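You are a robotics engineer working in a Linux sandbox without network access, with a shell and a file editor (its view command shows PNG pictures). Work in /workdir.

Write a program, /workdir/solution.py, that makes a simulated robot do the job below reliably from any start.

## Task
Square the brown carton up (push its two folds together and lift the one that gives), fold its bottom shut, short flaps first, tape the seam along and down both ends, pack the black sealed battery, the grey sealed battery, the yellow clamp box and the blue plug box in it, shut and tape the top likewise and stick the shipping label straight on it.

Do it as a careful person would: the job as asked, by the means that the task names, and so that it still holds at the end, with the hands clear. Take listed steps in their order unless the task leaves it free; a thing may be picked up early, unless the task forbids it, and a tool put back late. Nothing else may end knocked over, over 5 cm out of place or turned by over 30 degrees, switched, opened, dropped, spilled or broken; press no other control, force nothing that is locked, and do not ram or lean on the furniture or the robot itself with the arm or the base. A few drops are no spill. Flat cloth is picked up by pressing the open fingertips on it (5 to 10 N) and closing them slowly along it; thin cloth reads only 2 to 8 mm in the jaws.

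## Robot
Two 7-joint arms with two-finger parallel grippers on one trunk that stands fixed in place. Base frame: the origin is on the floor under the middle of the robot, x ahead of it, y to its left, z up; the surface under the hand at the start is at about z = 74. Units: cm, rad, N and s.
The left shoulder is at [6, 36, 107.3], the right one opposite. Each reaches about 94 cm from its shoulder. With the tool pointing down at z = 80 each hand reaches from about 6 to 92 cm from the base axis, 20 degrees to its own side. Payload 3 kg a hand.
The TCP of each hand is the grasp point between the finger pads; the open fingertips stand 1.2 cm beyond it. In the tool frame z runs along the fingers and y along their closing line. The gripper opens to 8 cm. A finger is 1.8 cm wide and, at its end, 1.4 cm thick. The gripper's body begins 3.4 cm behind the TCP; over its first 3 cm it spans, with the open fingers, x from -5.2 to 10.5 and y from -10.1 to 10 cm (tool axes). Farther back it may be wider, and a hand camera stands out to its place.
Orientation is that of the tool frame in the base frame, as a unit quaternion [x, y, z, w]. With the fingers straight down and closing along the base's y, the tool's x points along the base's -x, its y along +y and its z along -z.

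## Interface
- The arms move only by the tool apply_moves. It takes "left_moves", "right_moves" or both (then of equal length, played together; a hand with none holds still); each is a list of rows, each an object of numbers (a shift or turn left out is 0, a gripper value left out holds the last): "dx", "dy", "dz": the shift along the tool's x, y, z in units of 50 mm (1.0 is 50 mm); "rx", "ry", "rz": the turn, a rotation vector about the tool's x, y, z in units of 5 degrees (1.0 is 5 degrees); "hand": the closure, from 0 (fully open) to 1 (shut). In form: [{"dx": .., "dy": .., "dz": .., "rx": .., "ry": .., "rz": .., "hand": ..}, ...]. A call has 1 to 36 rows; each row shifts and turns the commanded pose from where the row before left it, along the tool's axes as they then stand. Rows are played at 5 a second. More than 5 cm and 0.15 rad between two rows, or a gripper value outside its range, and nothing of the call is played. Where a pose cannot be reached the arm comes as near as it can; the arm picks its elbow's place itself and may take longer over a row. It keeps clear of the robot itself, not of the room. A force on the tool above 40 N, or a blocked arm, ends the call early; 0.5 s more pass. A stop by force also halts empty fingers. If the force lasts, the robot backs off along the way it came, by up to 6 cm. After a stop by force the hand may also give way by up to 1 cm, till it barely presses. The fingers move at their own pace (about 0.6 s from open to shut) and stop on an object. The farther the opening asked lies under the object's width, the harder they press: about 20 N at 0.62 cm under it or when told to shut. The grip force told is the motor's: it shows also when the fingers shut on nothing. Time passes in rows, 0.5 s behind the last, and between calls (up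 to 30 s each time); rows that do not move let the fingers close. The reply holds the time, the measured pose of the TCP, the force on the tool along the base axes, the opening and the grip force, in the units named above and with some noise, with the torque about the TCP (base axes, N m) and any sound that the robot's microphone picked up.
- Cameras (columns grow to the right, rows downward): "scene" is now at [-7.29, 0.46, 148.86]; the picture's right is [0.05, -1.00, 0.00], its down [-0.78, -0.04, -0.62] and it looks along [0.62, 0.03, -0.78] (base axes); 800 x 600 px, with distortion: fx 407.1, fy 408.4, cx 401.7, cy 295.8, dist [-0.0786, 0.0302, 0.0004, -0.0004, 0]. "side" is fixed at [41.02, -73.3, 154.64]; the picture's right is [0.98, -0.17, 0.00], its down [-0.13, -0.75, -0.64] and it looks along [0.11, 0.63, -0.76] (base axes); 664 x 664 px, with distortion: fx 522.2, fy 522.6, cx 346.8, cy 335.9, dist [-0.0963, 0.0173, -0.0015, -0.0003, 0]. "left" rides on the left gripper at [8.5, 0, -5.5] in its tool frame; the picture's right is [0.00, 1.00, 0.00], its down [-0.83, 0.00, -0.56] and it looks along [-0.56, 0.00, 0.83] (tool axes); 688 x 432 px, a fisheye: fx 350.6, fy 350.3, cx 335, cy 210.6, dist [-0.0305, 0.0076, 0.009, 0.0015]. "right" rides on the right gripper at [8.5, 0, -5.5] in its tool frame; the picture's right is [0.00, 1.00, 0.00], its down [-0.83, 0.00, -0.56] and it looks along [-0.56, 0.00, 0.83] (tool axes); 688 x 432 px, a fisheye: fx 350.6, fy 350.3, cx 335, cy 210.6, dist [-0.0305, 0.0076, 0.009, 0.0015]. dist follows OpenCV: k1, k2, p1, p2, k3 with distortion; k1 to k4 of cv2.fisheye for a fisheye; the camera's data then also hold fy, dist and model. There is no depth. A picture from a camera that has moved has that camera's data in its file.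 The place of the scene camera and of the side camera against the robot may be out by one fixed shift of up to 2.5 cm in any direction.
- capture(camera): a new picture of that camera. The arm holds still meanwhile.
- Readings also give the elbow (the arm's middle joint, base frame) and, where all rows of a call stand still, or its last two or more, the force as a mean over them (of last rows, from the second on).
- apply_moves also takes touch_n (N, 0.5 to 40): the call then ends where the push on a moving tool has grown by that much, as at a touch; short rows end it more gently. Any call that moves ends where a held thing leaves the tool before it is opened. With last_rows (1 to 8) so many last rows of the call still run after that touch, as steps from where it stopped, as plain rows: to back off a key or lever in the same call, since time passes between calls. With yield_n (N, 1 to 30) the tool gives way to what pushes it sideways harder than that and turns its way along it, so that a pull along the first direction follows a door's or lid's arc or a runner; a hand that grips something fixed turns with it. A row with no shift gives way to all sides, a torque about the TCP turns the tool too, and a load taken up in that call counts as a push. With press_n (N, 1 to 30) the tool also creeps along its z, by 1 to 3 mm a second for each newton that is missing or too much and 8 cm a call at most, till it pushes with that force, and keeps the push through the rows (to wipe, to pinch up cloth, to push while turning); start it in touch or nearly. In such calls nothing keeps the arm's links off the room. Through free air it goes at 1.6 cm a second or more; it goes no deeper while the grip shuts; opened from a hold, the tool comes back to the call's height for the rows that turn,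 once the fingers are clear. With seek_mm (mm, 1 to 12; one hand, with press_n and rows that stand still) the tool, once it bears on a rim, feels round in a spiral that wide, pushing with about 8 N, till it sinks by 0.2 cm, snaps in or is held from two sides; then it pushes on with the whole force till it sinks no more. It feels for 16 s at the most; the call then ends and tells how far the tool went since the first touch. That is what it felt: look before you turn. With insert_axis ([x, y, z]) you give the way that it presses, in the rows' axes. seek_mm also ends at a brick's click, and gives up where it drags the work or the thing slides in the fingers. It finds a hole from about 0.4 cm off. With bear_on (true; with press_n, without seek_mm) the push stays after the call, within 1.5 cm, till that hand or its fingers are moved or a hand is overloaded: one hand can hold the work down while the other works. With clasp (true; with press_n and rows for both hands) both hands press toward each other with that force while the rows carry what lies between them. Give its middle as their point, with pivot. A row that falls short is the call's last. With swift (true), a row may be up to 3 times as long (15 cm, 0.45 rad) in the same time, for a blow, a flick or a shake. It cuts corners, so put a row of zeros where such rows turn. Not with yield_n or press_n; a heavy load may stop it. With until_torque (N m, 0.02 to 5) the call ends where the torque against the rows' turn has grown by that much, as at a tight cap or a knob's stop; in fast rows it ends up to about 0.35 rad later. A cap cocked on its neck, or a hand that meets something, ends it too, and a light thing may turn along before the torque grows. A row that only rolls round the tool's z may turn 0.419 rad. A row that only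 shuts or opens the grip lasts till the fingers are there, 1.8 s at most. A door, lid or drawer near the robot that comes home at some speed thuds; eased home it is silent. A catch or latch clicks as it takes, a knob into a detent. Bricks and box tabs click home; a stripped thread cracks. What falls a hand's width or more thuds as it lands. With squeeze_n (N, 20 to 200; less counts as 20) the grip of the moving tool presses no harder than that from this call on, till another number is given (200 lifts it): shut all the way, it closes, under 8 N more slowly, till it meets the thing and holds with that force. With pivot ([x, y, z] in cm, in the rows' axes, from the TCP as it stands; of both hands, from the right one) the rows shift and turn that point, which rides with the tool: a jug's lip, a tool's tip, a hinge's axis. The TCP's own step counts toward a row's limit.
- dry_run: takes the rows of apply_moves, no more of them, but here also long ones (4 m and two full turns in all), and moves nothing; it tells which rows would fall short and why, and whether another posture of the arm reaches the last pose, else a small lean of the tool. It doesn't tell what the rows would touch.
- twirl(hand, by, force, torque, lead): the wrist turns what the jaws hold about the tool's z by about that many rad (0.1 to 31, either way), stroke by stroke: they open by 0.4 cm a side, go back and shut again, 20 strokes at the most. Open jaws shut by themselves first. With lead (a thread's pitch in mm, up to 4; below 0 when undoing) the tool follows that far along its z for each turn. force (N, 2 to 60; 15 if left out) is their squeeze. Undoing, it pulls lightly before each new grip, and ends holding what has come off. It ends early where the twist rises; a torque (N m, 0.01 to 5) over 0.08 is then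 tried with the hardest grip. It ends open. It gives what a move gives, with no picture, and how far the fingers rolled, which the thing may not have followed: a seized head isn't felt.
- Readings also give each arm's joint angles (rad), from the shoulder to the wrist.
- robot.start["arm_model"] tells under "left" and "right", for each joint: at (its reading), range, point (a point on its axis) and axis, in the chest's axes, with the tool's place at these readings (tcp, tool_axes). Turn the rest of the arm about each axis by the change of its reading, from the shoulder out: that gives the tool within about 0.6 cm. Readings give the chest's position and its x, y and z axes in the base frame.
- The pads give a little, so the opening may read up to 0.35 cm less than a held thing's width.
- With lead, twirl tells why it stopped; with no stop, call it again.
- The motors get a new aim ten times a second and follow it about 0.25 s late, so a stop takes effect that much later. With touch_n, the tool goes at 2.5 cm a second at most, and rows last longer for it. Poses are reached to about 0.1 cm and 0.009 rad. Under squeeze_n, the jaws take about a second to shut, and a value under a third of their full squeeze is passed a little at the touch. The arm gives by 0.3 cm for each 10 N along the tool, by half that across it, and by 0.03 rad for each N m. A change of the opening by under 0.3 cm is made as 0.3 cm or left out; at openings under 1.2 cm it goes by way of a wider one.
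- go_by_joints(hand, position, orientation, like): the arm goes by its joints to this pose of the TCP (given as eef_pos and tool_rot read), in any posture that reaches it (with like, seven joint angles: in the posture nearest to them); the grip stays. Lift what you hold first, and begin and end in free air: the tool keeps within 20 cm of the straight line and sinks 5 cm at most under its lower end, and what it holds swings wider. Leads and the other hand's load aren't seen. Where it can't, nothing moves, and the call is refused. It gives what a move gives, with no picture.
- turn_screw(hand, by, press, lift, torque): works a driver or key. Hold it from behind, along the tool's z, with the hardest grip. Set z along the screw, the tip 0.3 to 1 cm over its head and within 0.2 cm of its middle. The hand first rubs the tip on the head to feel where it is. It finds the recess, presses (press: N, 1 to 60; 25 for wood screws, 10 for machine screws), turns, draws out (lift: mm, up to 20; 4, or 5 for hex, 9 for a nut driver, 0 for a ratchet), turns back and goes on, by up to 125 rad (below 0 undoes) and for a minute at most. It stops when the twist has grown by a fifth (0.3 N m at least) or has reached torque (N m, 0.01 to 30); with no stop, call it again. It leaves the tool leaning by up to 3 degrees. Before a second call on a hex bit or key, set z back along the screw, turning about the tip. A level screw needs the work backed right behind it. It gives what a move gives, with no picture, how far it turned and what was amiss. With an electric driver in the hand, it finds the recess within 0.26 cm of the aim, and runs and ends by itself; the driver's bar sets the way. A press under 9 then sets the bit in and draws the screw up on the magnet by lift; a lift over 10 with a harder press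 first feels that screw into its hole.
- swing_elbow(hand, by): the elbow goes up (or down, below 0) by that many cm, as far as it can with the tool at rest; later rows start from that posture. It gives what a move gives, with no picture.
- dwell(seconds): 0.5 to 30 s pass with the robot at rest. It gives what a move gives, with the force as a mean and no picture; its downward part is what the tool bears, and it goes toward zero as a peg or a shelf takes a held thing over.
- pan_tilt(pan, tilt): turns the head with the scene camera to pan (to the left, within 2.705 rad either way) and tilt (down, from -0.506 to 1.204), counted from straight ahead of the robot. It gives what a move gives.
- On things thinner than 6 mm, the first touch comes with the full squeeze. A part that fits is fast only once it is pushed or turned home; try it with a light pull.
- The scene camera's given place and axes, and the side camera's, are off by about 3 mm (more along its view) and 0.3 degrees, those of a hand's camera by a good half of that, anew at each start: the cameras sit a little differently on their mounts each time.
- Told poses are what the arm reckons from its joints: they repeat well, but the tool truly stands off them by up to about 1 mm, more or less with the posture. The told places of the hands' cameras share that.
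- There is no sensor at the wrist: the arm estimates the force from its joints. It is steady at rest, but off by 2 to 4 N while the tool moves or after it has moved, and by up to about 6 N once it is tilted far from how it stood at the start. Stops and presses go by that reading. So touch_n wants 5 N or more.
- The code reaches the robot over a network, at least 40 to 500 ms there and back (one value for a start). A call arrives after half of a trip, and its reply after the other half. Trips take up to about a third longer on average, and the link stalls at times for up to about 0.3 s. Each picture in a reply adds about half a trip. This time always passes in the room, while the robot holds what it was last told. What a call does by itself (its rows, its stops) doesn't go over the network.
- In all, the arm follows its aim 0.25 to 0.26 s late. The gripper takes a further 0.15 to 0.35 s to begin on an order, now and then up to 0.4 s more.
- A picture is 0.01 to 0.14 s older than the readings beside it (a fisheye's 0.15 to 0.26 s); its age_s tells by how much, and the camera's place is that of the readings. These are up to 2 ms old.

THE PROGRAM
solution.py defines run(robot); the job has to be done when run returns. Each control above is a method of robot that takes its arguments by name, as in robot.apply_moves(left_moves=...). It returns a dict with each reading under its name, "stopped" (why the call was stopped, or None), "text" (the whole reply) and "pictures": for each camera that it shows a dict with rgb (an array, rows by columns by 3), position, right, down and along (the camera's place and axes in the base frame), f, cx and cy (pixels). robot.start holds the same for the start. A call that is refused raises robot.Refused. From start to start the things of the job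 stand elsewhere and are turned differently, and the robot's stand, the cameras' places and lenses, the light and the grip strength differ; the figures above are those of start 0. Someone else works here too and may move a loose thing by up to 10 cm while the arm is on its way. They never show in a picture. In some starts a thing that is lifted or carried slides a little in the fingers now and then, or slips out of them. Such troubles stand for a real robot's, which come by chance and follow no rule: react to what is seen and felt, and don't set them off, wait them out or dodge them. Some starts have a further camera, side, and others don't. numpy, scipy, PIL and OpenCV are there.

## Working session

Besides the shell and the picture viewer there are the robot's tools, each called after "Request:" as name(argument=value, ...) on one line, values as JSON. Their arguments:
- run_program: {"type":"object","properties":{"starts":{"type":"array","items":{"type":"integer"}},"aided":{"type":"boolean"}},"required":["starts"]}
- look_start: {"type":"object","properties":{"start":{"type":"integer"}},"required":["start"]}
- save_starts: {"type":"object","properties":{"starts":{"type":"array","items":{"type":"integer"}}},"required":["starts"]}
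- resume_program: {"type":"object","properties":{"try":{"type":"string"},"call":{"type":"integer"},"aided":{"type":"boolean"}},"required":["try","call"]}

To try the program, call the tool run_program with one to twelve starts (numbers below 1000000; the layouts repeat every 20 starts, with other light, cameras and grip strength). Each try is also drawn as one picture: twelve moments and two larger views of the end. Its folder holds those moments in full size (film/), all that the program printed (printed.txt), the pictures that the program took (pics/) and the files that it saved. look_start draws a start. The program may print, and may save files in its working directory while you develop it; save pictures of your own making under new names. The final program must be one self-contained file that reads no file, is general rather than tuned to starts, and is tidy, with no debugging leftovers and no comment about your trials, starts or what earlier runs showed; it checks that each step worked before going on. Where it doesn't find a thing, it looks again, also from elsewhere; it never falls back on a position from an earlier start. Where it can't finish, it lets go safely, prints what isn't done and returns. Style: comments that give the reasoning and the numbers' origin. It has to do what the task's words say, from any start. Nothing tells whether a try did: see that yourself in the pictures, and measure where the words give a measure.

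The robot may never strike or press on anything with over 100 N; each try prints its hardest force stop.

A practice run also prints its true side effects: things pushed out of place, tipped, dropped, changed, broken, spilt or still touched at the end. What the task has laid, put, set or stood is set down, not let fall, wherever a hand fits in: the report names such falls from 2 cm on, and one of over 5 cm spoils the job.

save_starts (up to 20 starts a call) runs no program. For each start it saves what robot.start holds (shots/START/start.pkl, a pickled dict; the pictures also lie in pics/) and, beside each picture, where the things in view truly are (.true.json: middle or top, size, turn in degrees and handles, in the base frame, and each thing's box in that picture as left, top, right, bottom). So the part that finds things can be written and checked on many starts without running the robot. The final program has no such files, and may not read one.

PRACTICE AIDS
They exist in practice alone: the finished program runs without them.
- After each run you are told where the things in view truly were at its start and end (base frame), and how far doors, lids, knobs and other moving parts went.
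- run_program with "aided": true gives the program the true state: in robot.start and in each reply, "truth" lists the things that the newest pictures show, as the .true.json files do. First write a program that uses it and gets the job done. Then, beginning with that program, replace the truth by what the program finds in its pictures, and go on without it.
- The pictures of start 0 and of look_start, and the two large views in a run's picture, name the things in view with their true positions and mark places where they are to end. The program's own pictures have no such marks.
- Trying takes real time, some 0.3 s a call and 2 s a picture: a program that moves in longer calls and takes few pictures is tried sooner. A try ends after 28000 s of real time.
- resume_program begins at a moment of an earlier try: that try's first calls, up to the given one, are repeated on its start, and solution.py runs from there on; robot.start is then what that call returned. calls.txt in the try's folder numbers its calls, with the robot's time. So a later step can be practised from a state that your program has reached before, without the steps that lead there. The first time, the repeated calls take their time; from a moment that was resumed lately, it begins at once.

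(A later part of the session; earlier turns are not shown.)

```bash
cd /workdir && cat p2_vision.py
```

```text
# ------------------------------------------------------------------------------ pictures

CAMERA_AT = V(8.5, 0, -5.5)         # a hand's camera and its line of sight, in the tool's axes
CAMERA_ALONG = V(-0.5625, 0, 0.8268)


def look_pose(eye, target, back):
    """The pose from which a hand's camera at `eye` looks at `target`, the tool's x toward `back`."""
    axes = frame(target - eye, back) @ frame(CAMERA_ALONG, X).T
    return put(eye, axes, CAMERA_AT)


def ramp(value, zero, one):
    return np.clip((value - zero) / (one - zero), 0, 1)


def sample(image, uv):
    uv = np.asarray(uv, np.float32)
    return cv2.remap(image, uv[..., 0], uv[..., 1], cv2.INTER_LINEAR)


class View:
    """A picture with its camera. Colours are logarithms of ratios to the table's light grey,
    which takes out the camera's exposure and colour cast."""

    def __init__(self, data, shift=V(0, 0, 0), hand=None):
        self.eye = V(*data['position']) + shift
        self.axes = np.array([data['right'], data['down'], data['along']], float)
        self.focal = V(data['f'], data.get('fy', data['f']))
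        self.middle = V(data['cx'], data['cy'])
        self.fisheye = data.get('model') == 'fisheye'
        self.dist = V(*data.get('dist', [0] * 5))
        rgb = cv2.GaussianBlur(np.asarray(data['rgb'], np.float32), (0, 0), 0.8)
        self.size = rgb.shape[1::-1]
        grid = np.dstack(np.meshgrid(np.arange(1.5, self.size[0], 4), np.arange(1.5, self.size[1], 4)))
        rays = self.rays(grid).reshape(*grid.shape[:2], 3)
        seen = self.past_fingers(rays, *hand) if hand else np.ones(grid.shape[:2], bool)
        seen &= sample(rgb, grid).max(2) > 6            # a fisheye's corners are black
        self.seen = cv2.resize(seen.astype(np.float32), self.size)
        log = np.log(rgb + 4)                           # the 4 keeps dark pixels from running wild
        log -= self.table_colour(sample(log, grid), rays, seen)
        self.rgb = np.exp(log)
        self.light = log.mean(2)
        self.red, self.yellow = log[..., 0] - log[..., 1], log[..., 1] - log[..., 2]
        self.maps = {}

    def project(self, points):
        c = (np.asarray(points, float) - self.eye) @ self.axes.T
        k = self.dist
        if self.fisheye:
            r = np.hypot(c[..., 0], c[..., 1]) + 1e-9
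            t = np.minimum(np.arctan2(r, c[..., 2]), 1.5)
            xy = c[..., :2] * (t * (1 + k[0] * t**2 + k[1] * t**4 + k[2] * t**6 + k[3] * t**8) / r)[..., None]
        else:
            x, y = np.moveaxis(np.clip(c[..., :2] / np.maximum(c[..., 2:], 1e-3), -1.6, 1.6), -1, 0)
            r2 = x * x + y * y
            gain = 1 + k[0] * r2 + k[1] * r2**2 + k[4] * r2**3
            xy = np.stack([x * gain + 2 * k[2] * x * y + k[3] * (r2 + 2 * x * x),
                           y * gain + k[2] * (r2 + 2 * y * y) + 2 * k[3] * x * y], -1)
        return xy * self.focal + self.middle

    def rays(self, uv):
        lens = np.array([[self.focal[0], 0, self.middle[0]], [0, self.focal[1], self.middle[1]], [0, 0, 1]])
        undo = cv2.fisheye.undistortPoints if self.fisheye else cv2.undistortPoints
        flat = undo(np.asarray(uv, float).reshape(-1, 1, 2), lens, self.dist).reshape(-1, 2)
        return np.c_[flat, np.ones(len(flat))] @ self.axes

    @staticmethod
    def past_fingers(rays, axes, gap):
        """Which rays miss the hand's own fingers, whose near faces lie at x = 0.9 (1.3 with a margin)."""
        d = rays @ axes
        far = (1.3 - CAMERA_AT[0]) / np.minimum(d[..., 0], -1e-6)
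        y, z = far * d[..., 1], CAMERA_AT[2] + far * d[..., 2]
        return (z > 1.7) | ((z > -1.8) & (np.abs(y) < 0.75 * (gap / 2 - 0.5)))

    def table_colour(self, log, rays, seen):
        """The colour of the lighter half of the nearly grey pixels where the table should be."""
        spot = self.eye + rays * ((TABLE - self.eye[2]) / np.minimum(rays[..., 2:], -1e-6))
        grey = seen & (np.abs(np.diff(log, axis=2) + 0.04).max(2) < 0.14)
        there = grey & (np.abs(spot[..., 0] - 65) < 30) & (np.abs(spot[..., 1]) < 52)
        pixels = log[there if there.sum() > 200 else grey if grey.sum() > 50 else seen]
        return np.median(pixels[pixels.mean(1) >= np.median(pixels.mean(1))], axis=0)

    def shade(self):
        """The table's own brightness, which falls off in soft shadows and toward the corners."""
        light, red, yellow = (cv2.resize(m, None, fx=0.125, fy=0.125, interpolation=cv2.INTER_AREA)
                              for m in (self.light, self.red, self.yellow))
        bare = (np.abs(red) < 0.05) & (np.abs(yellow) < 0.04) & (light > -0.6) & (light < 0.2)
        for _ in range(2):
            weight = bare.astype(np.float32) + 1e-4
            level = cv2.GaussianBlur(np.where(bare, light, 0) * weight, (0, 0), 4) / cv2.GaussianBlur(weight, (0, 0), 4)
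            bare &= light > level - 0.08
        return cv2.resize(level, self.size)

    def colour(self, kind):
        """Two maps from 0 to 1: how much a pixel is of that colour, and one that drops at its edge.

        Against the table (red over green, green over blue) card reads (0.2, 0.3), tape
        (0.4, 0.6), the yellow box (0.2, 1.0), the blue one (-0.4, -0.6) and the gun (0.7, 0);
        in brightness the grey battery reads -0.3 to -0.8 and the black one -0.8 to -1.5.
        """
        if kind not in self.maps:
            red, yellow = self.red, self.yellow
            warm, off_brown = 0.55 * red + 0.83 * yellow, np.abs(0.83 * red - 0.55 * yellow)
            grey = np.maximum(ramp(np.hypot(red, yellow + 0.06), 0.26, 0.16), ramp(red - np.abs(yellow), 0.2, 0.4))
            edge = None
            if kind == 'brown':
                area = ramp(warm, 0.10, 0.26) * ramp(off_brown, 0.30, 0.18)
            elif kind == 'tape':
                area = ramp(warm, 0.50, 0.60) * ramp(off_brown, 0.30, 0.18)
            elif kind == 'yellow':
                area = ramp(yellow - red, 0.25, 0.55)
            elif kind == 'blue':
                area = ramp(-red - yellow, 0.2, 0.5)
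            elif kind == 'red':
                area = ramp(red - np.abs(yellow), 0.15, 0.42)
            elif kind == 'cream':
                area = ramp(yellow, 0.0, 0.035) * ramp(self.light, -1.3, -0.9)
            elif kind == 'white':
                area = ramp(self.light, -0.9, -0.2) * ramp(np.abs(warm), 0.28, 0.12)
            else:
                dark = self.shade() - self.light
                if kind == 'black':
                    area, edge = grey * ramp(dark, 0.55, 0.85), grey * ramp(dark, 0, 0.75)
                else:
                    area, edge = grey * ramp(dark, 0.10, 0.24) * ramp(dark, 1.2, 0.9), grey * ramp(dark, 0, 0.4)
            self.maps[kind] = area.astype(np.float32), (area if edge is None else edge).astype(np.float32)
        return self.maps[kind]

    def share(self, kind, points):
        """The part of these points that shows the colour; nan where they can't be seen."""
        uv = self.project(np.reshape(points, (1, -1, 3)))
        seen = sample(self.seen, uv) > 0.9
        return float(sample(self.colour(kind)[0], uv)[seen].mean()) if seen.mean() > 0.3 else math.nan


# ------------------------------------------------------------------------------ fitting shapes
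# A shape is an array of flat four-sided faces. It is first slid over the coloured area of the
# pictures, then its outline is drawn onto their edges.

def face(corner, a, b):
    return [corner, corner + a, corner + a + b, corner + b]


def block(low, high):
    low, high = V(*low), V(*high)
    sides = np.diag(high - low)
    return np.array([face(start, sign * sides[k - 1], sign * sides[k - 2])
                     for k in range(3) for start, sign in ((low, 1), (high, -1))])


def disc(middle, radius):
    rim = [middle + radius * heading(a) for a in range(0, 360, 15)]
    return np.array([[rim[k], rim[k + 1], rim[-k - 2], rim[-k - 1]] for k in range(11)])


def overlap(views, kind, faces):
    """The area (cm2) that the shape covers in the right colour, less that in a wrong one."""
    t = np.arange(3)[:, None] / 3
    rims = (faces[:, :, None] * (1 - t) + np.roll(faces, -1, 1)[:, :, None] * t).reshape(len(faces), -1, 3)
    total = 0.0
    for view in views:
        uv = view.project(rims)
        low = np.clip(uv.min((0, 1)), 0, view.size).astype(int)
        high = np.clip(uv.max((0, 1)) + 2, 0, view.size).astype(int)
        if (high - low).min() < 2:
            continue
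        mask = np.zeros((high - low)[::-1], np.uint8)
        for rim in np.round((uv - low) * 8).astype(np.int32):
            cv2.fillPoly(mask, [rim], 1, shift=3)
        if ('vote', kind) not in view.maps:
            view.maps['vote', kind] = (2 * view.colour(kind)[0] - 1) * view.seen
        votes = view.maps['vote', kind][low[1]:high[1], low[0]:high[0]]
        pixel = np.linalg.norm(faces.mean((0, 1)) - view.eye) / view.focal[0]
        total += cv2.mean(votes, mask)[0] * cv2.countNonZero(mask) * pixel**2
    return total


def climb(worth, start, steps, halvings=3):
    """Pattern search for the greatest worth."""
    best, steps = V(*start), V(*steps)
    most = worth(best)
    for _ in range(halvings + 1):
        for _ in range(12):
            before = most
            for change in np.diag(steps)[steps > 0]:
                for trial in (best + change, best - change):
                    value = worth(trial)
                    if value > most:
                        best, most = trial, value
                        break
            if most == before:
                break
        steps = steps / 2
    return best, most


def outline(view, faces, spacing=5.0):
    """Points on the shape's silhouette: face, corner, part of the edge, and outward normal in the picture."""
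    ends = np.roll(faces, -1, 1)
    counts = np.clip(np.linalg.norm(view.project(ends) - view.project(faces), axis=2) / spacing, 1, 40).astype(int)
    which, corner = np.divmod(np.repeat(np.arange(counts.size), counts.ravel()), 4)
    part = np.concatenate([(np.arange(n) + 0.5) / n for n in counts.ravel()])[:, None]
    along = ends[which, corner] - faces[which, corner]
    points = faces[which, corner] + part * along
    sight = points - view.eye
    across = np.cross(along, sight)
    across *= (np.linalg.norm(sight, axis=1) / view.focal[0] / (np.linalg.norm(across, axis=1) + 1e-9))[:, None]
    fences = np.cross(faces - view.eye, ends - view.eye).reshape(-1, 3)

    def covered(rays):
        side = (rays @ fences.T).reshape(len(rays), -1, 4)
        return ((side > 0).all(2) | (side < 0).all(2)).any(1)

    ahead, behind = covered(sight + 0.7 * across), covered(sight - 0.7 * across)
    uv = view.project(points)
    tangent = view.project(points + 0.01 * along) - uv
    normal = tangent[:, ::-1] * (1, -1) / (np.linalg.norm(tangent, axis=1, keepdims=True) + 1e-9)
    outward = view.project(points + across * np.where(behind, 1, -1)[:, None]) - uv
    normal *= np.sign((normal * outward).sum(1))[:, None]
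    keep = (ahead != behind) & (sample(view.seen, uv[None])[0] > 0.99)
    return which[keep], corner[keep], part[keep], normal[keep]


def on_edges(faces, which, corner, part):
    return faces[which, corner] * (1 - part) + faces[which, (corner + 1) % 4] * part


def find_edges(view, kind, uv, normal, reach):
    """How far along each normal (px) the colour ends at a sharp edge; nan where it doesn't."""
    offsets = np.arange(-reach - 3, reach + 3.1, 0.5)
    line = uv[:, None] + normal[:, None] * offsets[:, None]
    rgb, inside = sample(view.rgb, line), sample(view.colour(kind)[1], line)
    sharp = np.linalg.norm(rgb[:, 7:-3] - rgb[:, 3:-7], axis=2) / (np.linalg.norm(rgb[:, 5:-5], axis=2) + 0.5)
    drop = inside[:, :-10] - inside[:, 10:]
    offsets = offsets[5:-5]
    good = (drop > (0.15 if kind in ('grey', 'black') else 0.35)) & (sample(view.seen, line)[:, 5:-5] > 0.99)
    rows = np.arange(len(uv))
    best = (sharp * drop * good * np.exp(-(offsets / (1.5 * reach))**2))[:, 1:-1].argmax(1) + 1
    before, peak, after = (np.linalg.norm(rgb[rows, best + k + 7] - rgb[rows, best + k + 3], axis=1) for k in (-1, 0, 1))
    fine = np.clip((after - before) / np.maximum(4 * peak - 2 * before - 2 * after, 1e-6), -1.5, 1.5)
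    return np.where(good[rows, best] & (sharp[rows, best] > 0.035), offsets[best] + 0.5 * fine, np.nan)


def refine(views, kind, shape, start, spread, reaches=(1.2, 0.8, 0.5, 0.35)):
    """Least squares on the outline. `spread` tells how far each number may be off its start.

    Returns the numbers, and the part of the outline that lies on an edge within 0.3 cm.
    """
    start, spread = V(*start), V(*spread)
    best, support = start.copy(), 0.0
    for reach in reaches:
        faces, marks = shape(best), []
        for view in views:
            *where, normal = outline(view, faces)
            if len(normal):
                pixel = np.linalg.norm(faces.mean((0, 1)) - view.eye) / view.focal[0]
                uv = view.project(on_edges(faces, *where))
                found = find_edges(view, kind, uv, normal, int(np.clip(reach / pixel, 3, 30)))
                marks.append((view, where, normal, (uv * normal).sum(1) + found, pixel))
        if not marks:
            return start, 0.0

        def misses(numbers):
            moved = shape(numbers)
            return np.concatenate([((view.project(on_edges(moved, *where)) * normal).sum(1) - edge) * pixel
                                   for view, where, normal, edge, pixel in marks])

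        miss = misses(best)
        hit = ~np.isnan(miss)
        slope = np.column_stack([(misses(best + 0.01 * change) - miss)[hit] * 100 for change in np.diag(spread)])
        step = np.zeros(len(best))
        for scale in (reach, reach / 2, reach / 3):
            # Neighbouring points share their errors, so each counts as if it were 0.4 cm off.
            weight = 1 / (1 + ((miss[hit] + slope @ step) / scale)**2)**2 / 0.4**2
            step = np.linalg.solve(slope.T @ (slope * weight[:, None]) + np.eye(len(best)),
                                   -slope.T @ (weight * miss[hit]) - (best - start) / spread)
        best = best + step * spread
        support = float((np.abs(miss[hit] + slope @ step) < 0.3).sum() / max(len(miss), 12))
    return best, support


def standing(faces):
    """A rigid shape as a function of x, y and yaw."""
    return lambda numbers: Place(*numbers[:3]).point(faces)


def match(views, kind, faces, starts, steps=(1.6, 1.6, 16)):
    """The best place of a rigid shape near these starts, and how well it fits there (0 to 1)."""
    shape = standing(faces)
    rough = max((climb(lambda p: overlap(views, kind, shape(p)), start, steps, 2) for start in starts),
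                key=lambda found: found[1])[0]
    numbers, support = refine(views, kind, shape, rough, (2, 2, 15))
    inner = faces.mean((0, 1)) + 0.7 * (faces - faces.mean((0, 1)))
    filled = [view.share(kind, Place(*numbers).point([inner, (inner + inner.mean(1, keepdims=True)) / 2] * 1))
              for view in views]
    filled = [value for value in filled if not math.isnan(value)]
    return Place(*numbers), support * min(1.0, np.mean(filled) / 0.7) if filled else 0.0


# A plan of the table in cells of 0.5 cm: rows along x, columns along y.
PLAN_X, PLAN_Y = np.arange(10, 125, 0.5), np.arange(-100, 100, 0.5)
PLAN = np.dstack(np.meshgrid(PLAN_X, PLAN_Y, indexing='ij'))


def plan_of(view, image):
    return sample(image * view.seen, view.project(np.dstack([PLAN, np.full(PLAN.shape[:2], TABLE)])))


def spots(view, kind, height, blur, within, count):
    """The places where the colour is densest, taken to lie at that height over the table."""
    dense = cv2.GaussianBlur(plan_of(view, view.colour(kind)[0]) * within, (0, 0), 2 * blur)
    found = []
    while len(found) < count and dense.max() > 0.2:
        spot = PLAN[np.unravel_index(dense.argmax(), dense.shape)]
        found.append(spot + (view.eye[:2] - spot) * height / (view.eye[2] - TABLE))
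        dense[np.linalg.norm(PLAN - spot, axis=2) < 4 * blur] = 0
    return found


# ------------------------------------------------------------------------------ the things

# Colour, length, width and height of the goods.
GOODS = {'yellow clamp box': ('yellow', 8.5, 5.0, 4.0), 'blue plug box': ('blue', 8.0, 4.5, 4.5),
         'black sealed battery': ('black', 9.7, 4.3, 5.2), 'grey sealed battery': ('grey', 9.7, 2.5, 5.2)}
TERMINALS = 0.6                     # they stand out of a battery's top by this much

# The carton: half its length and width to the middle of the board, the board and a flap's width.
LONG, SHORT, BOARD, FLAP = 12.17, 8.68, 0.35, 8.6
# The height of the short flaps' creases when it stands on its open top flaps, and on its shut bottom.
ON_FLAPS, ON_BOTTOM = 18.3, 9.95
# Flat or as a tube its frame lies in the middle of the long wall that is on the table, with x
# toward the fold that has to be lifted. The upper layer's slots lie one short wall from the other fold.
FLAT = block((-11.9, -13.7, 0), (29.1, 13.7, 0.9))
SLOT = 2 * SHORT - LONG

# The red parts of the lying tape gun: the handle and the roll's hub. On its other side a plate hides some of both.
HUB = V(3.62, 1.02, 5.55)
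GUN = {1: np.concatenate([block((-15.2, -2.8, 1.4), (-2.3, -0.85, 4.4)), disc(HUB, 3.75)]),
       -1: np.concatenate([block((-15.2, -2.8, 1.4), (-4, -0.85, 4.4)), np.maximum(disc(HUB, 3.75)[1:], (-9, 1.9, 0))])}
# The label lies on its feeder, x pointing away from its free end.
LABEL_HIGH = 7.5
LABEL = np.array([face(V(-5.7, -3.8, 0), 11.4 * X, 7.6 * Y)])
# The face of the instruction card leans back from its foot.
LEAFLET = np.array([face(V(0, -21, 0), 42 * Y, V(15.7, 0, 26.5))])
FEEDER = block((-3.0, -5.9, 0), (8.3, 5.9, LABEL_HIGH))


def tube(numbers):
    """The carton lying with open ends: x, y, yaw and the angle of its short walls."""
    rise = 2 * (SHORT + BOARD / 2) * V(cos(numbers[3]), 0, sin(numbers[3]))
    near, along, deep = V(-LONG - BOARD / 2, -13.55, 0), (2 * LONG + BOARD) * X, 27.1 * Y
    return Place(*numbers[:3]).point([face(near, along, deep), face(near + rise, along, deep),
                                      face(near, rise, deep), face(near + along, rise, deep)])


def carton(numbers, crease):
    """The standing carton: x, y, yaw, its skew, and how far the flaps at +y, -y, +x and -x are folded in."""
    a, b = LONG + BOARD / 2, SHORT + BOARD / 2
    faces = [face(V(-a, -b, 0), 2 * a * X, 2 * b * Y)]
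    for (out, along, far, half, high), fold in zip(((Y, X, b, a, crease + BOARD), (-Y, X, b, a, crease + BOARD),
                                                    (X, Y, a, b, crease), (-X, Y, a, b, crease)), numbers[4:]):
        faces.append(face(far * out - half * along, 2 * half * along, high * Z))
        half -= 0.4
        faces.append(face((far - 0.1) * out - half * along + high * Z, 2 * half * along,
                          FLAP * (Z * cos(fold) - out * sin(fold))))
    faces = np.array(faces)
    faces[..., 0] += faces[..., 1] * sin(numbers[3])
    return Place(*numbers[:3]).point(faces)


class Item:
    """One of the goods as it lies: `size` is along its place's x, along its y, and upward."""

    def __init__(self, name, place, size):
        self.name, self.place, self.size = name, place, size

    def faces(self):
        return self.place.point(item_faces(self.size))


def item_faces(size):
    return block((-size[0] / 2, -size[1] / 2, 0), (size[0] / 2, size[1] / 2, size[2]))


def see_item(views, name, starts):
    """Tries the three faces it may lie on; the one it is meant to stand on wins a near tie."""
    kind, long, wide, high = GOODS[name]
    best, best_fit = None, 0.0
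    for size, doubt in (((long, wide, high), 0), ((long, high, wide), 0.08), ((max(wide, high), min(wide, high), long), 0.12)):
        place, fit = match(views, kind, item_faces(size), starts)
        if fit - doubt > best_fit:
            best, best_fit = Item(name, place, size), fit - doubt
        if best_fit > 0.9:
            break
    return best, best_fit


def search_item(view, name, within):
    found = [see_item([view], name, [(*spot, yaw) for yaw in (0, 60, 120)])
             for spot in spots(view, GOODS[name][0], 2.5, 1.5, within, 3)]
    return max(found + [(None, 0.0)], key=lambda pair: pair[1])


def search_flat(view, within):
    """The flat carton, turned the way its dark slots tell."""
    middle = FLAT.mean((0, 1))
    spot = spots(view, 'brown', 0.9, 7, within, 1)
    if not spot:
        return None, 0.0
    place, fit = match([view], 'brown', FLAT - middle * X, [(*spot[0], yaw) for yaw in (0, 60, 120)], (3, 3, 16))
    ways = [Place(*(place.origin - middle[0] * heading(yaw))[:2], wrap(yaw)) for yaw in (place.yaw, place.yaw + 180)]

    def slot_depth(way):
        lines = [[(SLOT + du, v, 1.3) for v in (-12, -10, -8, -6, 6, 8, 10, 12)] for du in np.arange(-2, 2.1, 0.2)]
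        light = sample(view.light, view.project(way.point(lines))).mean(1)
        return np.median(light) - light.min()

    return max(ways, key=slot_depth), fit


def see_gun_at(view, near):
    """The round hub fits whichever way the gun is turned, so the fit counts only as far as the handle shows."""
    place, fit = match([view], 'red', GUN[near.side] * (1, near.side, 1), [(near.x, near.y, near.yaw)])
    place = Place(place.x, place.y, place.yaw, near.side)
    return place, fit * np.nan_to_num(view.share('red', place.point([(x, -1.83, 4) for x in np.arange(-14.5, -5, 0.5)])))


def search_gun(view, within):
    """Each red spot may be the hub of a gun that lies rightly, or the handle or the hub of one that doesn't."""
    def worth(place):
        return overlap([view], 'red', place.point(GUN[place.side]))

    found = []
    for spot in spots(view, 'red', 5, 2, within, 2):
        for side, part in ((1, HUB), (-1, V(-9.6, -1.83, 0)), (-1, HUB + 2.2 * Y)):
            starts = [Place(*(spot - Place(0, 0, yaw, side).point(part)[:2]), yaw, side) for yaw in range(-180, 180, 6)]
            found.append(see_gun_at(view, max(starts, key=worth)))
    return max(found, key=lambda pair: worth(pair[0])) if found else (None, 0.0)


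def see_label(views, starts):
    """The label on its feeder: a white patch in a dark block."""
    def worth(numbers):
        place = Place(*numbers)
        return overlap(views, 'black', place.point(FEEDER)) - 2 * overlap(views, 'black', place.point(LABEL + LABEL_HIGH * Z))

    rough = max((climb(worth, start, (2, 2, 12)) for start in starts), key=lambda found: found[1])[0]
    numbers, support = refine(views, 'white', standing(LABEL + LABEL_HIGH * Z), rough, (2, 2, 15))
    return Place(*numbers), support


def search_label(view, within):
    found = [see_label([view], [(spot[0] + dx, spot[1], yaw) for dx in (-3, 2) for yaw in (-25, 0, 25)])
             for spot in spots(view, 'black', 5, 4, within, 3)]
    return max(found + [(None, 0.0)], key=lambda pair: pair[1])


def table_edges(view):
    """The rectangle (front, back, right, left) that holds the most light grey and the least else."""
    bare = (np.abs(view.red) < 0.09) & (np.abs(view.yellow) < 0.09) & (view.light > -0.42)
    votes = plan_of(view, bare.astype(np.float32)) - 0.45
    rows, columns = slice(None), slice(*np.searchsorted(PLAN_Y, (-55, 55)))

    def best_run(values):
        sums = np.r_[0, np.cumsum(values)]
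        end = int((sums - np.minimum.accumulate(sums)).argmax())
        return slice(int(sums[:end + 1].argmin()), end)

    for _ in range(2):
        rows = best_run((votes[:, columns] - 0.1).sum(1))
        columns = best_run(votes[rows].sum(0))
    if rows.stop - rows.start < 80 or columns.stop - columns.start < 160:
        return None
    return PLAN_X[rows.start], PLAN_X[rows.stop - 1], PLAN_Y[columns.start], PLAN_Y[columns.stop - 1]


def on_table(edges, margin=0.0):
    front, back, right, left = edges
    return ((PLAN[..., 0] > front + margin) & (PLAN[..., 0] < back - margin)
            & (PLAN[..., 1] > right + margin) & (PLAN[..., 1] < left - margin))


def hidden_by(view, faces, margin):
    """The cells of the plan that this shape hides from the view."""
    points = faces.reshape(-1, 3)
    shadow = view.eye + (points - view.eye) * ((TABLE - view.eye[2]) / (points[:, 2:] - view.eye[2]))
    return footprint(shadow, margin)


def footprint(points, margin=0.0):
    """The cells of the plan within `margin` of the points' convex hull."""
    cells = (np.reshape(points, (-1, 3))[:, 1::-1] - (PLAN_Y[0], PLAN_X[0])) * 2
    mask = np.ones(PLAN.shape[:2], np.uint8)
    cv2.fillConvexPoly(mask, cv2.convexHull(np.round(cells).astype(np.int32)), 0)
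    return cv2.distanceTransform(mask, cv2.DIST_L2, 5) <= 2 * margin


def search_leaflet(view, edges):
    """The instruction card stands at the back of the table, cream against the table and the wall."""
    shape = standing(LEAFLET)
    starts = [(x, y, 0) for x in np.arange(55, edges[1] - 10, 8) for y in np.arange(edges[2] + 20, edges[3] - 19, 10)]
    starts.sort(key=lambda start: -overlap([view], 'cream', shape(start)))
    return match([view], 'cream', LEAFLET, starts[:3], (4, 4, 8))
```

```bash
cd /workdir && sed -n 1,420p p3_job.py
```

```text
# ------------------------------------------------------------------------------ room on the table
# A solid is a box (origin, axes, low corner, high corner); what moves among them is a cloud of points.

def solid(place, low, high, lean=0):
    return place.origin, place.axes @ rot(Y, lean), V(*low), V(*high)


def cloud(*boxes):
    """Points no more than 1.5 cm apart that fill these boxes."""
    return np.concatenate([np.stack(np.meshgrid(*[np.linspace(a, b, math.ceil((b - a) / 1.5) + 1)
                                                  for a, b in zip(low, high)]), -1).reshape(-1, 3)
                           for low, high in boxes])


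def clearance(points, solids):
    least = 99.0
    for origin, axes, low, high in solids:
        local = (points - origin) @ axes
        out = np.maximum(low - local, local - high)
        least = min(least, (np.linalg.norm(np.maximum(out, 0), axis=1) + np.minimum(out.max(1), 0)).min())
    return least


def corners(solids):
    return np.concatenate([origin + block(low, high).reshape(-1, 3) @ axes.T for origin, axes, low, high in solids])


def hand_cloud(pose, gap):
    """Fingers, their roots, the body, the camera with its bracket, and the wrist."""
    half = gap / 2
    return pose[0] + cloud(((-0.9, half, -2.1), (0.9, half + 1.4, 1.2)), ((-0.9, -half - 1.4, -2.1), (0.9, -half, 1.2)),
                           ((-1, -half - 2.6, -3.4), (1, half + 2.6, -2.1)), ((-2, -10.3, -8), (2, 10.3, -3.4)),
                           ((-5.2, -1.5, -8.5), (10.7, 1.5, -5)), ((-4.4, -4.4, -18), (4.4, 4.4, -11))) @ pose[1].T


# What the carton and the hands fill while it is squared and stood up (in the flat's frame),
# and while it is folded, taped and turned over (in the standing carton's).
SQUARING_ROOM = cloud(((-25, -14, 0), (29.5, 14, 1)), ((29, -11, 4), (35, 11, 10)), ((35, -3, 5), (38, 3, 10)),
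                      ((-31, -10, 2), (-25, 10, 8)))
WORKING_ROOM = cloud(((-15, -13, 0), (15, 13, 7)), ((-11, -24, 3), (11, 24, 7)), ((13, -3, 4), (17, 3, 10)),
                     ((17, -3, 10), (25.5, 3, 21)))
FLAT_CLOUD = cloud(((-12, -13.7, 0.5), (29.1, 13.7, 0.5)))
SHOULDER = V(6, 36, 107.3)          # of the left arm, which handles the goods
EASY_REACH = 71                     # 9 cm under the arm's reach with the fingers down

# How far the left, the right, the far and the near flap are folded in. One that was bent outward stays at 32.
UPRIGHT, SPREAD, SHUT = (0, 0, 0, 0), (0, -32, 0, 0), (90, 90, 90, 90)

GRIP_DEPTH = 0.5                    # a shallow grip keeps the hand's body high in the narrow carton
FLOOR = 2 * BOARD                   # two layers of flaps
# The goods stand side by side across the carton. The hand is nearly as wide as the carton is long,
# so each is set down near the middle and shoved toward an end by the shut fingers, which then
# open as far as there is room. Name, end, the hand's lean, and that opening (None: no shove).
PACKING = (('yellow clamp box', 1, 8, OPEN), ('blue plug box', -1, 18, OPEN),
           ('black sealed battery', -1, 18, 0), ('grey sealed battery', 1, 0, None))
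PACK_Y = -2.65                      # the hand's camera and its other side both clear the long walls

# The gun's handle, its head, and its roll as three boxes.
GUN_PARTS = (((-15.4, -3.1, 0), (-1.6, -0.6, 4.5)), ((8, -6.3, 0), (15.4, 0, 5.8)),
             *(((HUB[0] - a, HUB[1] - b, 0), (HUB[0] + a, HUB[1] + b, 5.8)) for a, b in ((5, 2.1), (3.8, 3.8), (2.1, 5))))
GUN_GRIP = V(-2.8, -1.83, 2.95)     # on the handle, with one finger against the roll
ROLLER = V(-17.0, -3.15, 0)         # the gun's roller in the tool's axes
ROLLER_RADIUS = 1.3
LABEL_AT = V(0, -4.2, 0)            # on one long flap, half a centimetre from the edge


class Job:
    def __init__(self, robot):
        self.robot, self.arms = robot, Arms(robot)
        self.shift = V(0, 0, 0)     # how far the scene camera stands off its told place
        self.edges = self.flat = self.gun = self.label = self.leaflet = None
        self.items = {}             # the goods that are still on the table
        self.start = self.station = None        # where the flat is squared, and where the carton is worked on
        self.box, self.crease, self.flaps = None, ON_FLAPS, UPRIGHT
        self.opened = 0.0           # the angle of the lying carton's short walls
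        self.home = None            # where the tape gun lay when it was first taken
        self.askew = 0.0            # by how much the tape gun has turned in the jaws
        self.free = HANDS           # the hands that hold no flap
        self.put_back = {}          # for a hand that carries something, how to set that down

    # -------------------------------------------------------------------------- after trouble

    def let_go(self):
        """Sets down what the hands carry and takes them out of the way, an empty hand first."""
        arms, failures = self.arms, (Trouble, self.robot.Refused)
        arms.settle(*HANDS)
        self.free = HANDS
        for hand in sorted(HANDS, key=lambda hand: hand in self.put_back):
            put_back = self.put_back.pop(hand, None)
            with contextlib.suppress(*failures):
                if put_back and arms.gap(hand) > 1.5:
                    put_back()
            with contextlib.suppress(*failures):
                arms.jaws(min(OPEN, arms.gap(hand) + 2.5), hand)
                arms.one(hand, backed(arms.aim[hand], 6), step=2, may_stop=True)
                self.park([hand])

    def attempt(self, step, look_again, times=3):
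        """Runs a step; after trouble the hands let go, and it starts over from a fresh look."""
        for _ in range(times - 1):
            try:
                return step()
            except (Trouble, self.robot.Refused):
                self.let_go()
                look_again()
        return step()

    # -------------------------------------------------------------------------- looking

    def view(self, camera):
        data = self.arms.take(self.robot.capture(camera=camera))['pictures'][camera]
        if camera == 'scene':
            return View(data, self.shift)
        return View(data, hand=(self.arms.pose(camera)[1], self.arms.gap(camera)))

    def park(self, hands=None):
        """High and wide, where the arms hide nothing from the scene camera and have room to unwind."""
        poses = {hand: (V(42, 42 * SIDE[hand], TABLE + 36), rolled(hand, 45)) for hand in hands or self.free}
        self.arms.travel(36, OPEN, may_stop=True, **poses)
        for hand, pose in poses.items():
            self.arms.unwind(hand, pose)

    def watch(self, middle):
        """Pictures from both sides, 45 degrees from above, with the fingers 8 cm over the tallest flap.

        The scene camera stands in for a hand that is busy.
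        """
        between = V(min(middle[0], 58) - 8, np.clip(middle[1], -8, 14), TABLE + 44)
        self.arms.travel(34, OPEN, may_stop=True, **{hand: look_pose(between + 27 * SIDE[hand] * Y, middle, SIDE[hand] * Y)
                                                     for hand in self.free})
        return [self.view(hand if hand in self.free else 'scene') for hand in HANDS]

    def look_around(self):
        """Pictures from one place after another, for as long as the caller wants more."""
        self.park()
        yield self.view('scene')
        ahead = [(hand, look_pose(V(45, y, TABLE + 46), V(60, y, TABLE), -X))
                 for hand, y in (('left', 30), ('right', -28), ('left', 5), ('left', 55), ('right', -52))]
        behind = [(hand, look_pose(V(67, 5 + 17 * side, TABLE + 44), V(67, 5, TABLE), side * Y)) for hand, side in SIDE.items()]
        for hand, pose in (behind if self.box else []) + ahead:
            if hand in self.free:
                self.arms.travel(34, may_stop=True, **{hand: pose})
                yield self.view(hand)
                self.park()

    def find(self, name, search, first=None, least=0.55):
        """Searches the first picture and, if the thing doesn't fit well there, further ones."""
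        best, best_fit = None, 0.0
        for view in itertools.chain([first] if first else [], self.look_around()):
            found, fit = search(view)
            if fit >= least:
                return found
            if fit > best_fit:
                best, best_fit = found, fit
        if best_fit < 0.7 * least:
            raise Trouble('the %s was not found' % name)
        return best

    def tools(self, gun=True):
        """The label's feeder and the tape gun, as solids."""
        return [solid(self.label, (-5.7, -5.9, 0), (8.3, 5.9, LABEL_HIGH))] + [solid(self.gun, *part) for part in GUN_PARTS if gun]

    def fixtures(self, gun=True):
        """The things that have to stay where they are."""
        return self.tools(gun) + [solid(self.leaflet, (0, -21, 0), (12, 21, 31), lean=30.6)]

    def goods(self, but=None):
        return [solid(item.place, -V(*item.size) * (0.5, 0.5, 0), V(*item.size) * (0.5, 0.5, 1) + TERMINALS * Z)
                for name, item in self.items.items() if name != but]

    def find_item(self, name, first=None):
        def search(view):
            within = on_table(self.edges, 1)
            if self.box:
                within &= ~hidden_by(view, self.box.point(block((-LONG, -SHORT, 0), (LONG, SHORT, self.crease))), 1)
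            for thing in self.tools():
                within &= ~hidden_by(view, corners([thing]), 1)
            return search_item(view, name, within)

        self.items[name] = self.find(name, search, first, 0.5)

    def find_gun(self, first=None):
        self.gun = self.find('tape gun', lambda view: search_gun(view, on_table(self.edges)), first)

    def find_flat(self, first=None):
        self.flat = self.find('carton', lambda view: search_flat(view, on_table(self.edges, -8)), first, 0.4)

    def see_flat(self):
        for _ in range(2):
            views = self.watch(self.flat.point(FLAT.mean((0, 1))))
            place, fit = match(views, 'brown', FLAT, [(self.flat.x, self.flat.y, self.flat.yaw)], (3, 3, 8))
            if fit > 0.5:
                self.flat = place
                return
            self.find_flat()
        raise Trouble('the flat carton was not seen clearly')

    def see_tube(self):
        """Updates the place of the lying carton and the angle of its short walls."""
        views = self.watch(self.flat.point(6 * Z))
        rough = max((climb(lambda p: overlap(views, 'brown', tube(p)), (self.flat.x, self.flat.y, self.flat.yaw, angle),
                           (2, 2, 6, 10), 2) for angle in (10, 55, 90)), key=lambda found: found[1])[0]
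        numbers, fit = refine(views, 'brown', tube, rough, (2, 2, 8, 10))
        if fit < 0.4:
            raise Trouble('the opened carton was not seen clearly')
        self.flat, self.opened = Place(*numbers[:3]), numbers[3]

    def see_box(self, flaps=None):
        """Updates the place of the standing carton and how far its flaps are folded in, from a guess at those."""
        def shape(numbers):
            return carton(numbers, self.crease)

        views = self.watch(self.box.point(self.crease * Z))
        start = (self.box.x, self.box.y, self.box.yaw, 0, *(flaps or self.flaps))
        rough = climb(lambda p: overlap(views, 'brown', shape(p)), start, (2, 2, 6, 0, 0, 0, 0, 0), 2)[0]
        numbers, fit = refine(views, 'brown', shape, rough, (2, 2, 8, 3, 12, 12, 12, 12), (2, 1.2, 0.8, 0.5, 0.35))
        if fit < 0.45:
            raise Trouble('the carton does not stand as it should')
        self.box, self.flaps = Place(*numbers[:3]), tuple(numbers[4:])

    def survey(self):
        self.arms.take(self.robot.pan_tilt(pan=0.0, tilt=0.9))
        self.park()
        scene = self.view('scene')
        self.edges = self.find('table', lambda view: (table_edges(view), float(table_edges(view) is not None)), scene)
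        self.find_flat(scene)
        rough = self.flat
        self.see_flat()
        # The hands' cameras stand where they are told to, so the carton shows the scene camera's shift.
        faces = self.flat.point(FLAT)
        shift, fit = refine([scene], 'brown', lambda p: faces - p, self.flat.origin - rough.origin, (3, 3, 3),
                            (3, 2, 1, 0.6, 0.4))
        if fit > 0.4 and np.linalg.norm(shift) < 4:
            self.shift, scene.eye = shift, scene.eye + shift
            self.edges = table_edges(scene) or self.edges
        self.find_gun(scene)
        self.label = self.find('label', lambda view: search_label(view, on_table(self.edges, 1)), scene)
        leaflet, fit = search_leaflet(scene, self.edges)
        # If the card isn't made out, the hands keep off the strip at the table's back where it could stand.
        self.leaflet = leaflet if fit > 0.3 else Place(self.edges[1] - 30, 0, 0)
        for name in GOODS:
            self.find_item(name, scene)

    # -------------------------------------------------------------------------- handling the goods

    def choose_grip(self, name):
        """The grip from above with the least slant that is in reach and clear of everything else."""
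        item, ways = self.items[name], []
        middle = item.place.point((item.size[2] - GRIP_DEPTH) * Z)
        outward = np.sign(item.place.local(middle + middle - SHOULDER)[:2] + 1e-9)
        others = self.fixtures() + self.goods(but=name)
        for pitch, lean, end in itertools.product((0, 16, 30, -16), (0, 12), (1, -1)):
            axes = item.place.axes @ rot(Y, -pitch * outward[0]) @ rot(X, lean * outward[1]) @ frame(-Z, end * X)
            roll = swing_and_roll('left', axes)[1]
            room = clearance(hand_cloud((middle, axes), item.size[1] + 2.4), others)
            if -60 < roll < 165 and room > -0.3:
                ways.append((abs(pitch) + 2 * lean + abs(roll - 45) / 20 + 40 * max(0, 1 - room), (middle, axes)))
        for _, grip in sorted(ways, key=lambda way: way[0]):
            if self.arms.reaches('left', way_over('left', self.arms.aim['left'], backed(grip, 11), 16) + [grip]):
                return grip
        raise Trouble('the %s cannot be reached' % name)

    def still_there(self, name):
        """Looks with the left hand's camera; if the item has gone, finds it anew."""
        view, before = self.view('left'), self.items[name].place
        item, fit = see_item([view], name, [(before.x, before.y, before.yaw)])
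        if fit < 0.55:
            self.find_item(name, view)
            return False
        item.place = Place(item.place.x, item.place.y, before.yaw + wrap(item.place.yaw - before.yaw, 180))
        self.items[name] = item
        return item.place.apart(before) < 2.5 and abs(item.place.yaw - before.yaw) < 15

    def holds(self, item):
        return abs(self.arms.gap('left') - item.size[1]) < 0.7

    def still_holds(self, item):
        """After a stop: fingers that have lost the item need a moment to close."""
        self.arms.wait(1)
        return self.holds(item)

    def pick(self, name):
        """Takes an item with the left hand and lifts it; returns the grip in the item's own frame."""
        arms = self.arms
        for _ in range(8):
            grip, before = self.choose_grip(name), self.items[name].place
            arms.travel(self.carrying_height(), OPEN, left=backed(grip, 11))
            if not self.still_there(name):
                continue
            item = self.items[name]
            local = V(0, 0, item.size[2] - GRIP_DEPTH), before.axes.T @ grip[1]
            grip, opening = item.place(*local), min(OPEN, item.size[1] + 2.4)
            arms.go(left=backed(grip, 4.5), gap=opening)
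            if not arms.go(left=grip, step=0.5, touch_n=12):
                arms.jaws(0, 'left', squeeze_n=60 if 'battery' in name else 20)         # the boxes are thin card
                self.put_back['left'] = lambda: self.set_down(item, local, item.place)
                if self.holds(item) and not arms.go(left=shifted(grip, 8 * Z), step=2, may_stop=True) and self.holds(item):
                    return local
                del self.put_back['left']
            arms.jaws(opening, 'left')
            arms.go(left=backed(grip, 11))
        raise Trouble('the %s could not be picked up' % name)

    def carrying_height(self):
        """Of the TCP, so that an item passes over the other goods or over the carton's open flaps."""
        return 14 if self.box is None else 27

    def carry(self, item, goal):
        """Returns whether the item is still in the fingers there."""
        arms = self.arms
        stopped = arms.go(left=way_over('left', arms.aim['left'], goal, self.carrying_height()), step=3.5, may_stop=True)
        if stopped and self.still_holds(item):
            raise Trouble('the %s could not be carried to its place' % item.name)
        if stopped or not self.holds(item):
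            self.put_back.pop('left', None)
            return False
        return True

    def set_down(self, item, local, place):
        """Returns whether the item arrived. It may have slid in the fingers, so the table is felt for."""
        grip = place(*local)
        if not self.carry(item, shifted(grip, 2.5 * Z)):
            return False
        self.arms.go(left=grip, step=0.4, touch_n=10)
        self.arms.jaws(min(OPEN, item.size[1] + 2.4), 'left')
        self.put_back.pop('left', None)
        self.arms.go(left=shifted(grip, 8 * Z))
        item.place = place
        return True

    def kept_free(self, route=()):
        """The cells of the plan that the carton and the hands need."""
        busy = footprint(self.station.point(WORKING_ROOM), 1.5)
        if self.box is None:
            busy |= footprint(self.start.point(SQUARING_ROOM), 1.5)
            busy |= footprint(self.start.point(cloud(((-14, -16, 0), (14, 16, 0)))), 1)
        for place in route:
            busy |= footprint(place.point(FLAT), 2)
        return busy

    def free_spots(self, name, busy):
        """Places left of the station, clear of all else, where the open fingers fit round the item."""
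        long, wide = self.items[name].size[:2]
        bodies = ~on_table(self.edges, 2)
        for thing in self.fixtures() + self.goods(but=name):
            bodies |= footprint(corners([thing]))
        busy = busy | bodies
        for other in self.items.values():
            if other.name != name:
                busy |= footprint(other.place.point([(0, side * (other.size[1] / 2 + 3.5), 0) for side in (1, -1)]), 1)
        near = (np.linalg.norm(PLAN - SHOULDER[:2], axis=2) < EASY_REACH) & (PLAN[..., 1] > self.station.y + 17)
        near &= PLAN[..., 0] > 32   # nearer than that the elbow is folded to its stop
        spots = []
        for yaw in (0, 90):
            free = near.copy()
            for mask, size in ((busy, (long + 1.5, wide + 1.5)), (bodies, (4, wide + 8))):
                cells = np.ceil(2 * V(*size)).astype(int)[::1 if yaw == 0 else -1]
                free &= cv2.dilate(mask.astype(np.uint8), np.ones(cells, np.uint8)) == 0
            spots += [Place(x, y, yaw) for x, y in PLAN[::2, ::2][free[::2, ::2]]]
        # Filling up from the corner next to the station leaves the most room for the next one.
        return sorted(spots, key=lambda spot: math.hypot(spot.x - self.station.x - 10, spot.y - self.station.y - 25))

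    def set_aside(self, name, local, busy):
        item, others = self.items[name], self.fixtures() + self.goods(but=name)
        tried = []
        for spot in self.free_spots(name, busy):
            for place in (spot, Place(spot.x, spot.y, spot.yaw + 180)):
                grip = place(*local)
                if (not -60 < swing_and_roll('left', grip[1])[1] < 135
                        or any(place.apart(other) < 4 and place.yaw == other.yaw for other in tried)):
                    continue
                tried.append(place)
                way = way_over('left', self.arms.aim['left'], grip, self.carrying_height())
                if clearance(hand_cloud(grip, item.size[1] + 2.4), others) > 0.8 and self.arms.reaches('left', way):
                    if not self.set_down(item, local, place):
                        self.find_item(name)
                    return
        raise Trouble('there is no room for the %s' % name)

    # -------------------------------------------------------------------------- making room

    def choose_station(self):
        """Both arms work best 52 cm ahead and a little to the left; the fixtures may ask for more."""
        fixtures = self.fixtures()

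        def first_clear(places, room):
            rooms = [min(1.0, clearance(place.point(room), fixtures)) for place in places]
            return places[int(np.argmax(rooms))]

        xs = [x for x in (52, 51, 50, 49, 48) if x > self.edges[0] + 14] or [self.edges[0] + 14]
        self.station = first_clear([Place(x, y, 0) for y in range(7, 15) for x in xs], WORKING_ROOM)
        # Squaring takes 32 cm to the left, and beyond that the goods need 17 cm of table.
        first = int(np.clip(self.edges[3] - 49, 5, 13))
        self.start = first_clear([Place(self.station.x, y, -90) for y in range(first, 26)], SQUARING_ROOM)

    def drag_route(self):
        """The flat's way to its start, bowed as little as it takes to pass the fixtures and stay on the table."""
        fixtures, (front, back, _, _) = self.fixtures(), self.edges
        turn = wrap(self.start.yaw - self.flat.yaw)

        def route(bow):
            return [Place(*(self.flat.origin * (1 - t) + self.start.origin * t + bow * sin(180 * t))[:2],
                          self.flat.yaw + turn * t) for t in np.linspace(0, 1, 13)]

        def cost(bow):
            places = route(bow)[1:]
            tight = sum(max(0, 1.5 - clearance(place.point(FLAT_CLOUD), fixtures)) for place in places)
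            over = sum(max(0, front + 6 - x, x - 76) for place in places for x in place.point([-9 * X, 11 * X])[:, 0])
            return np.linalg.norm(bow) + 20 * (tight + over)

        return route(min((V(x, y, 0) for x in range(-9, 10, 3) for y in range(-3, 19, 3)), key=cost))

    def clear_way(self, route):
        """Moves the goods out of the carton's way, and to where the left hand can later take them."""
        busy = self.kept_free(route)

        def in_the_way(item):
            return ((footprint(item.faces()) & busy).any() or item.place.y < self.station.y + 17
```

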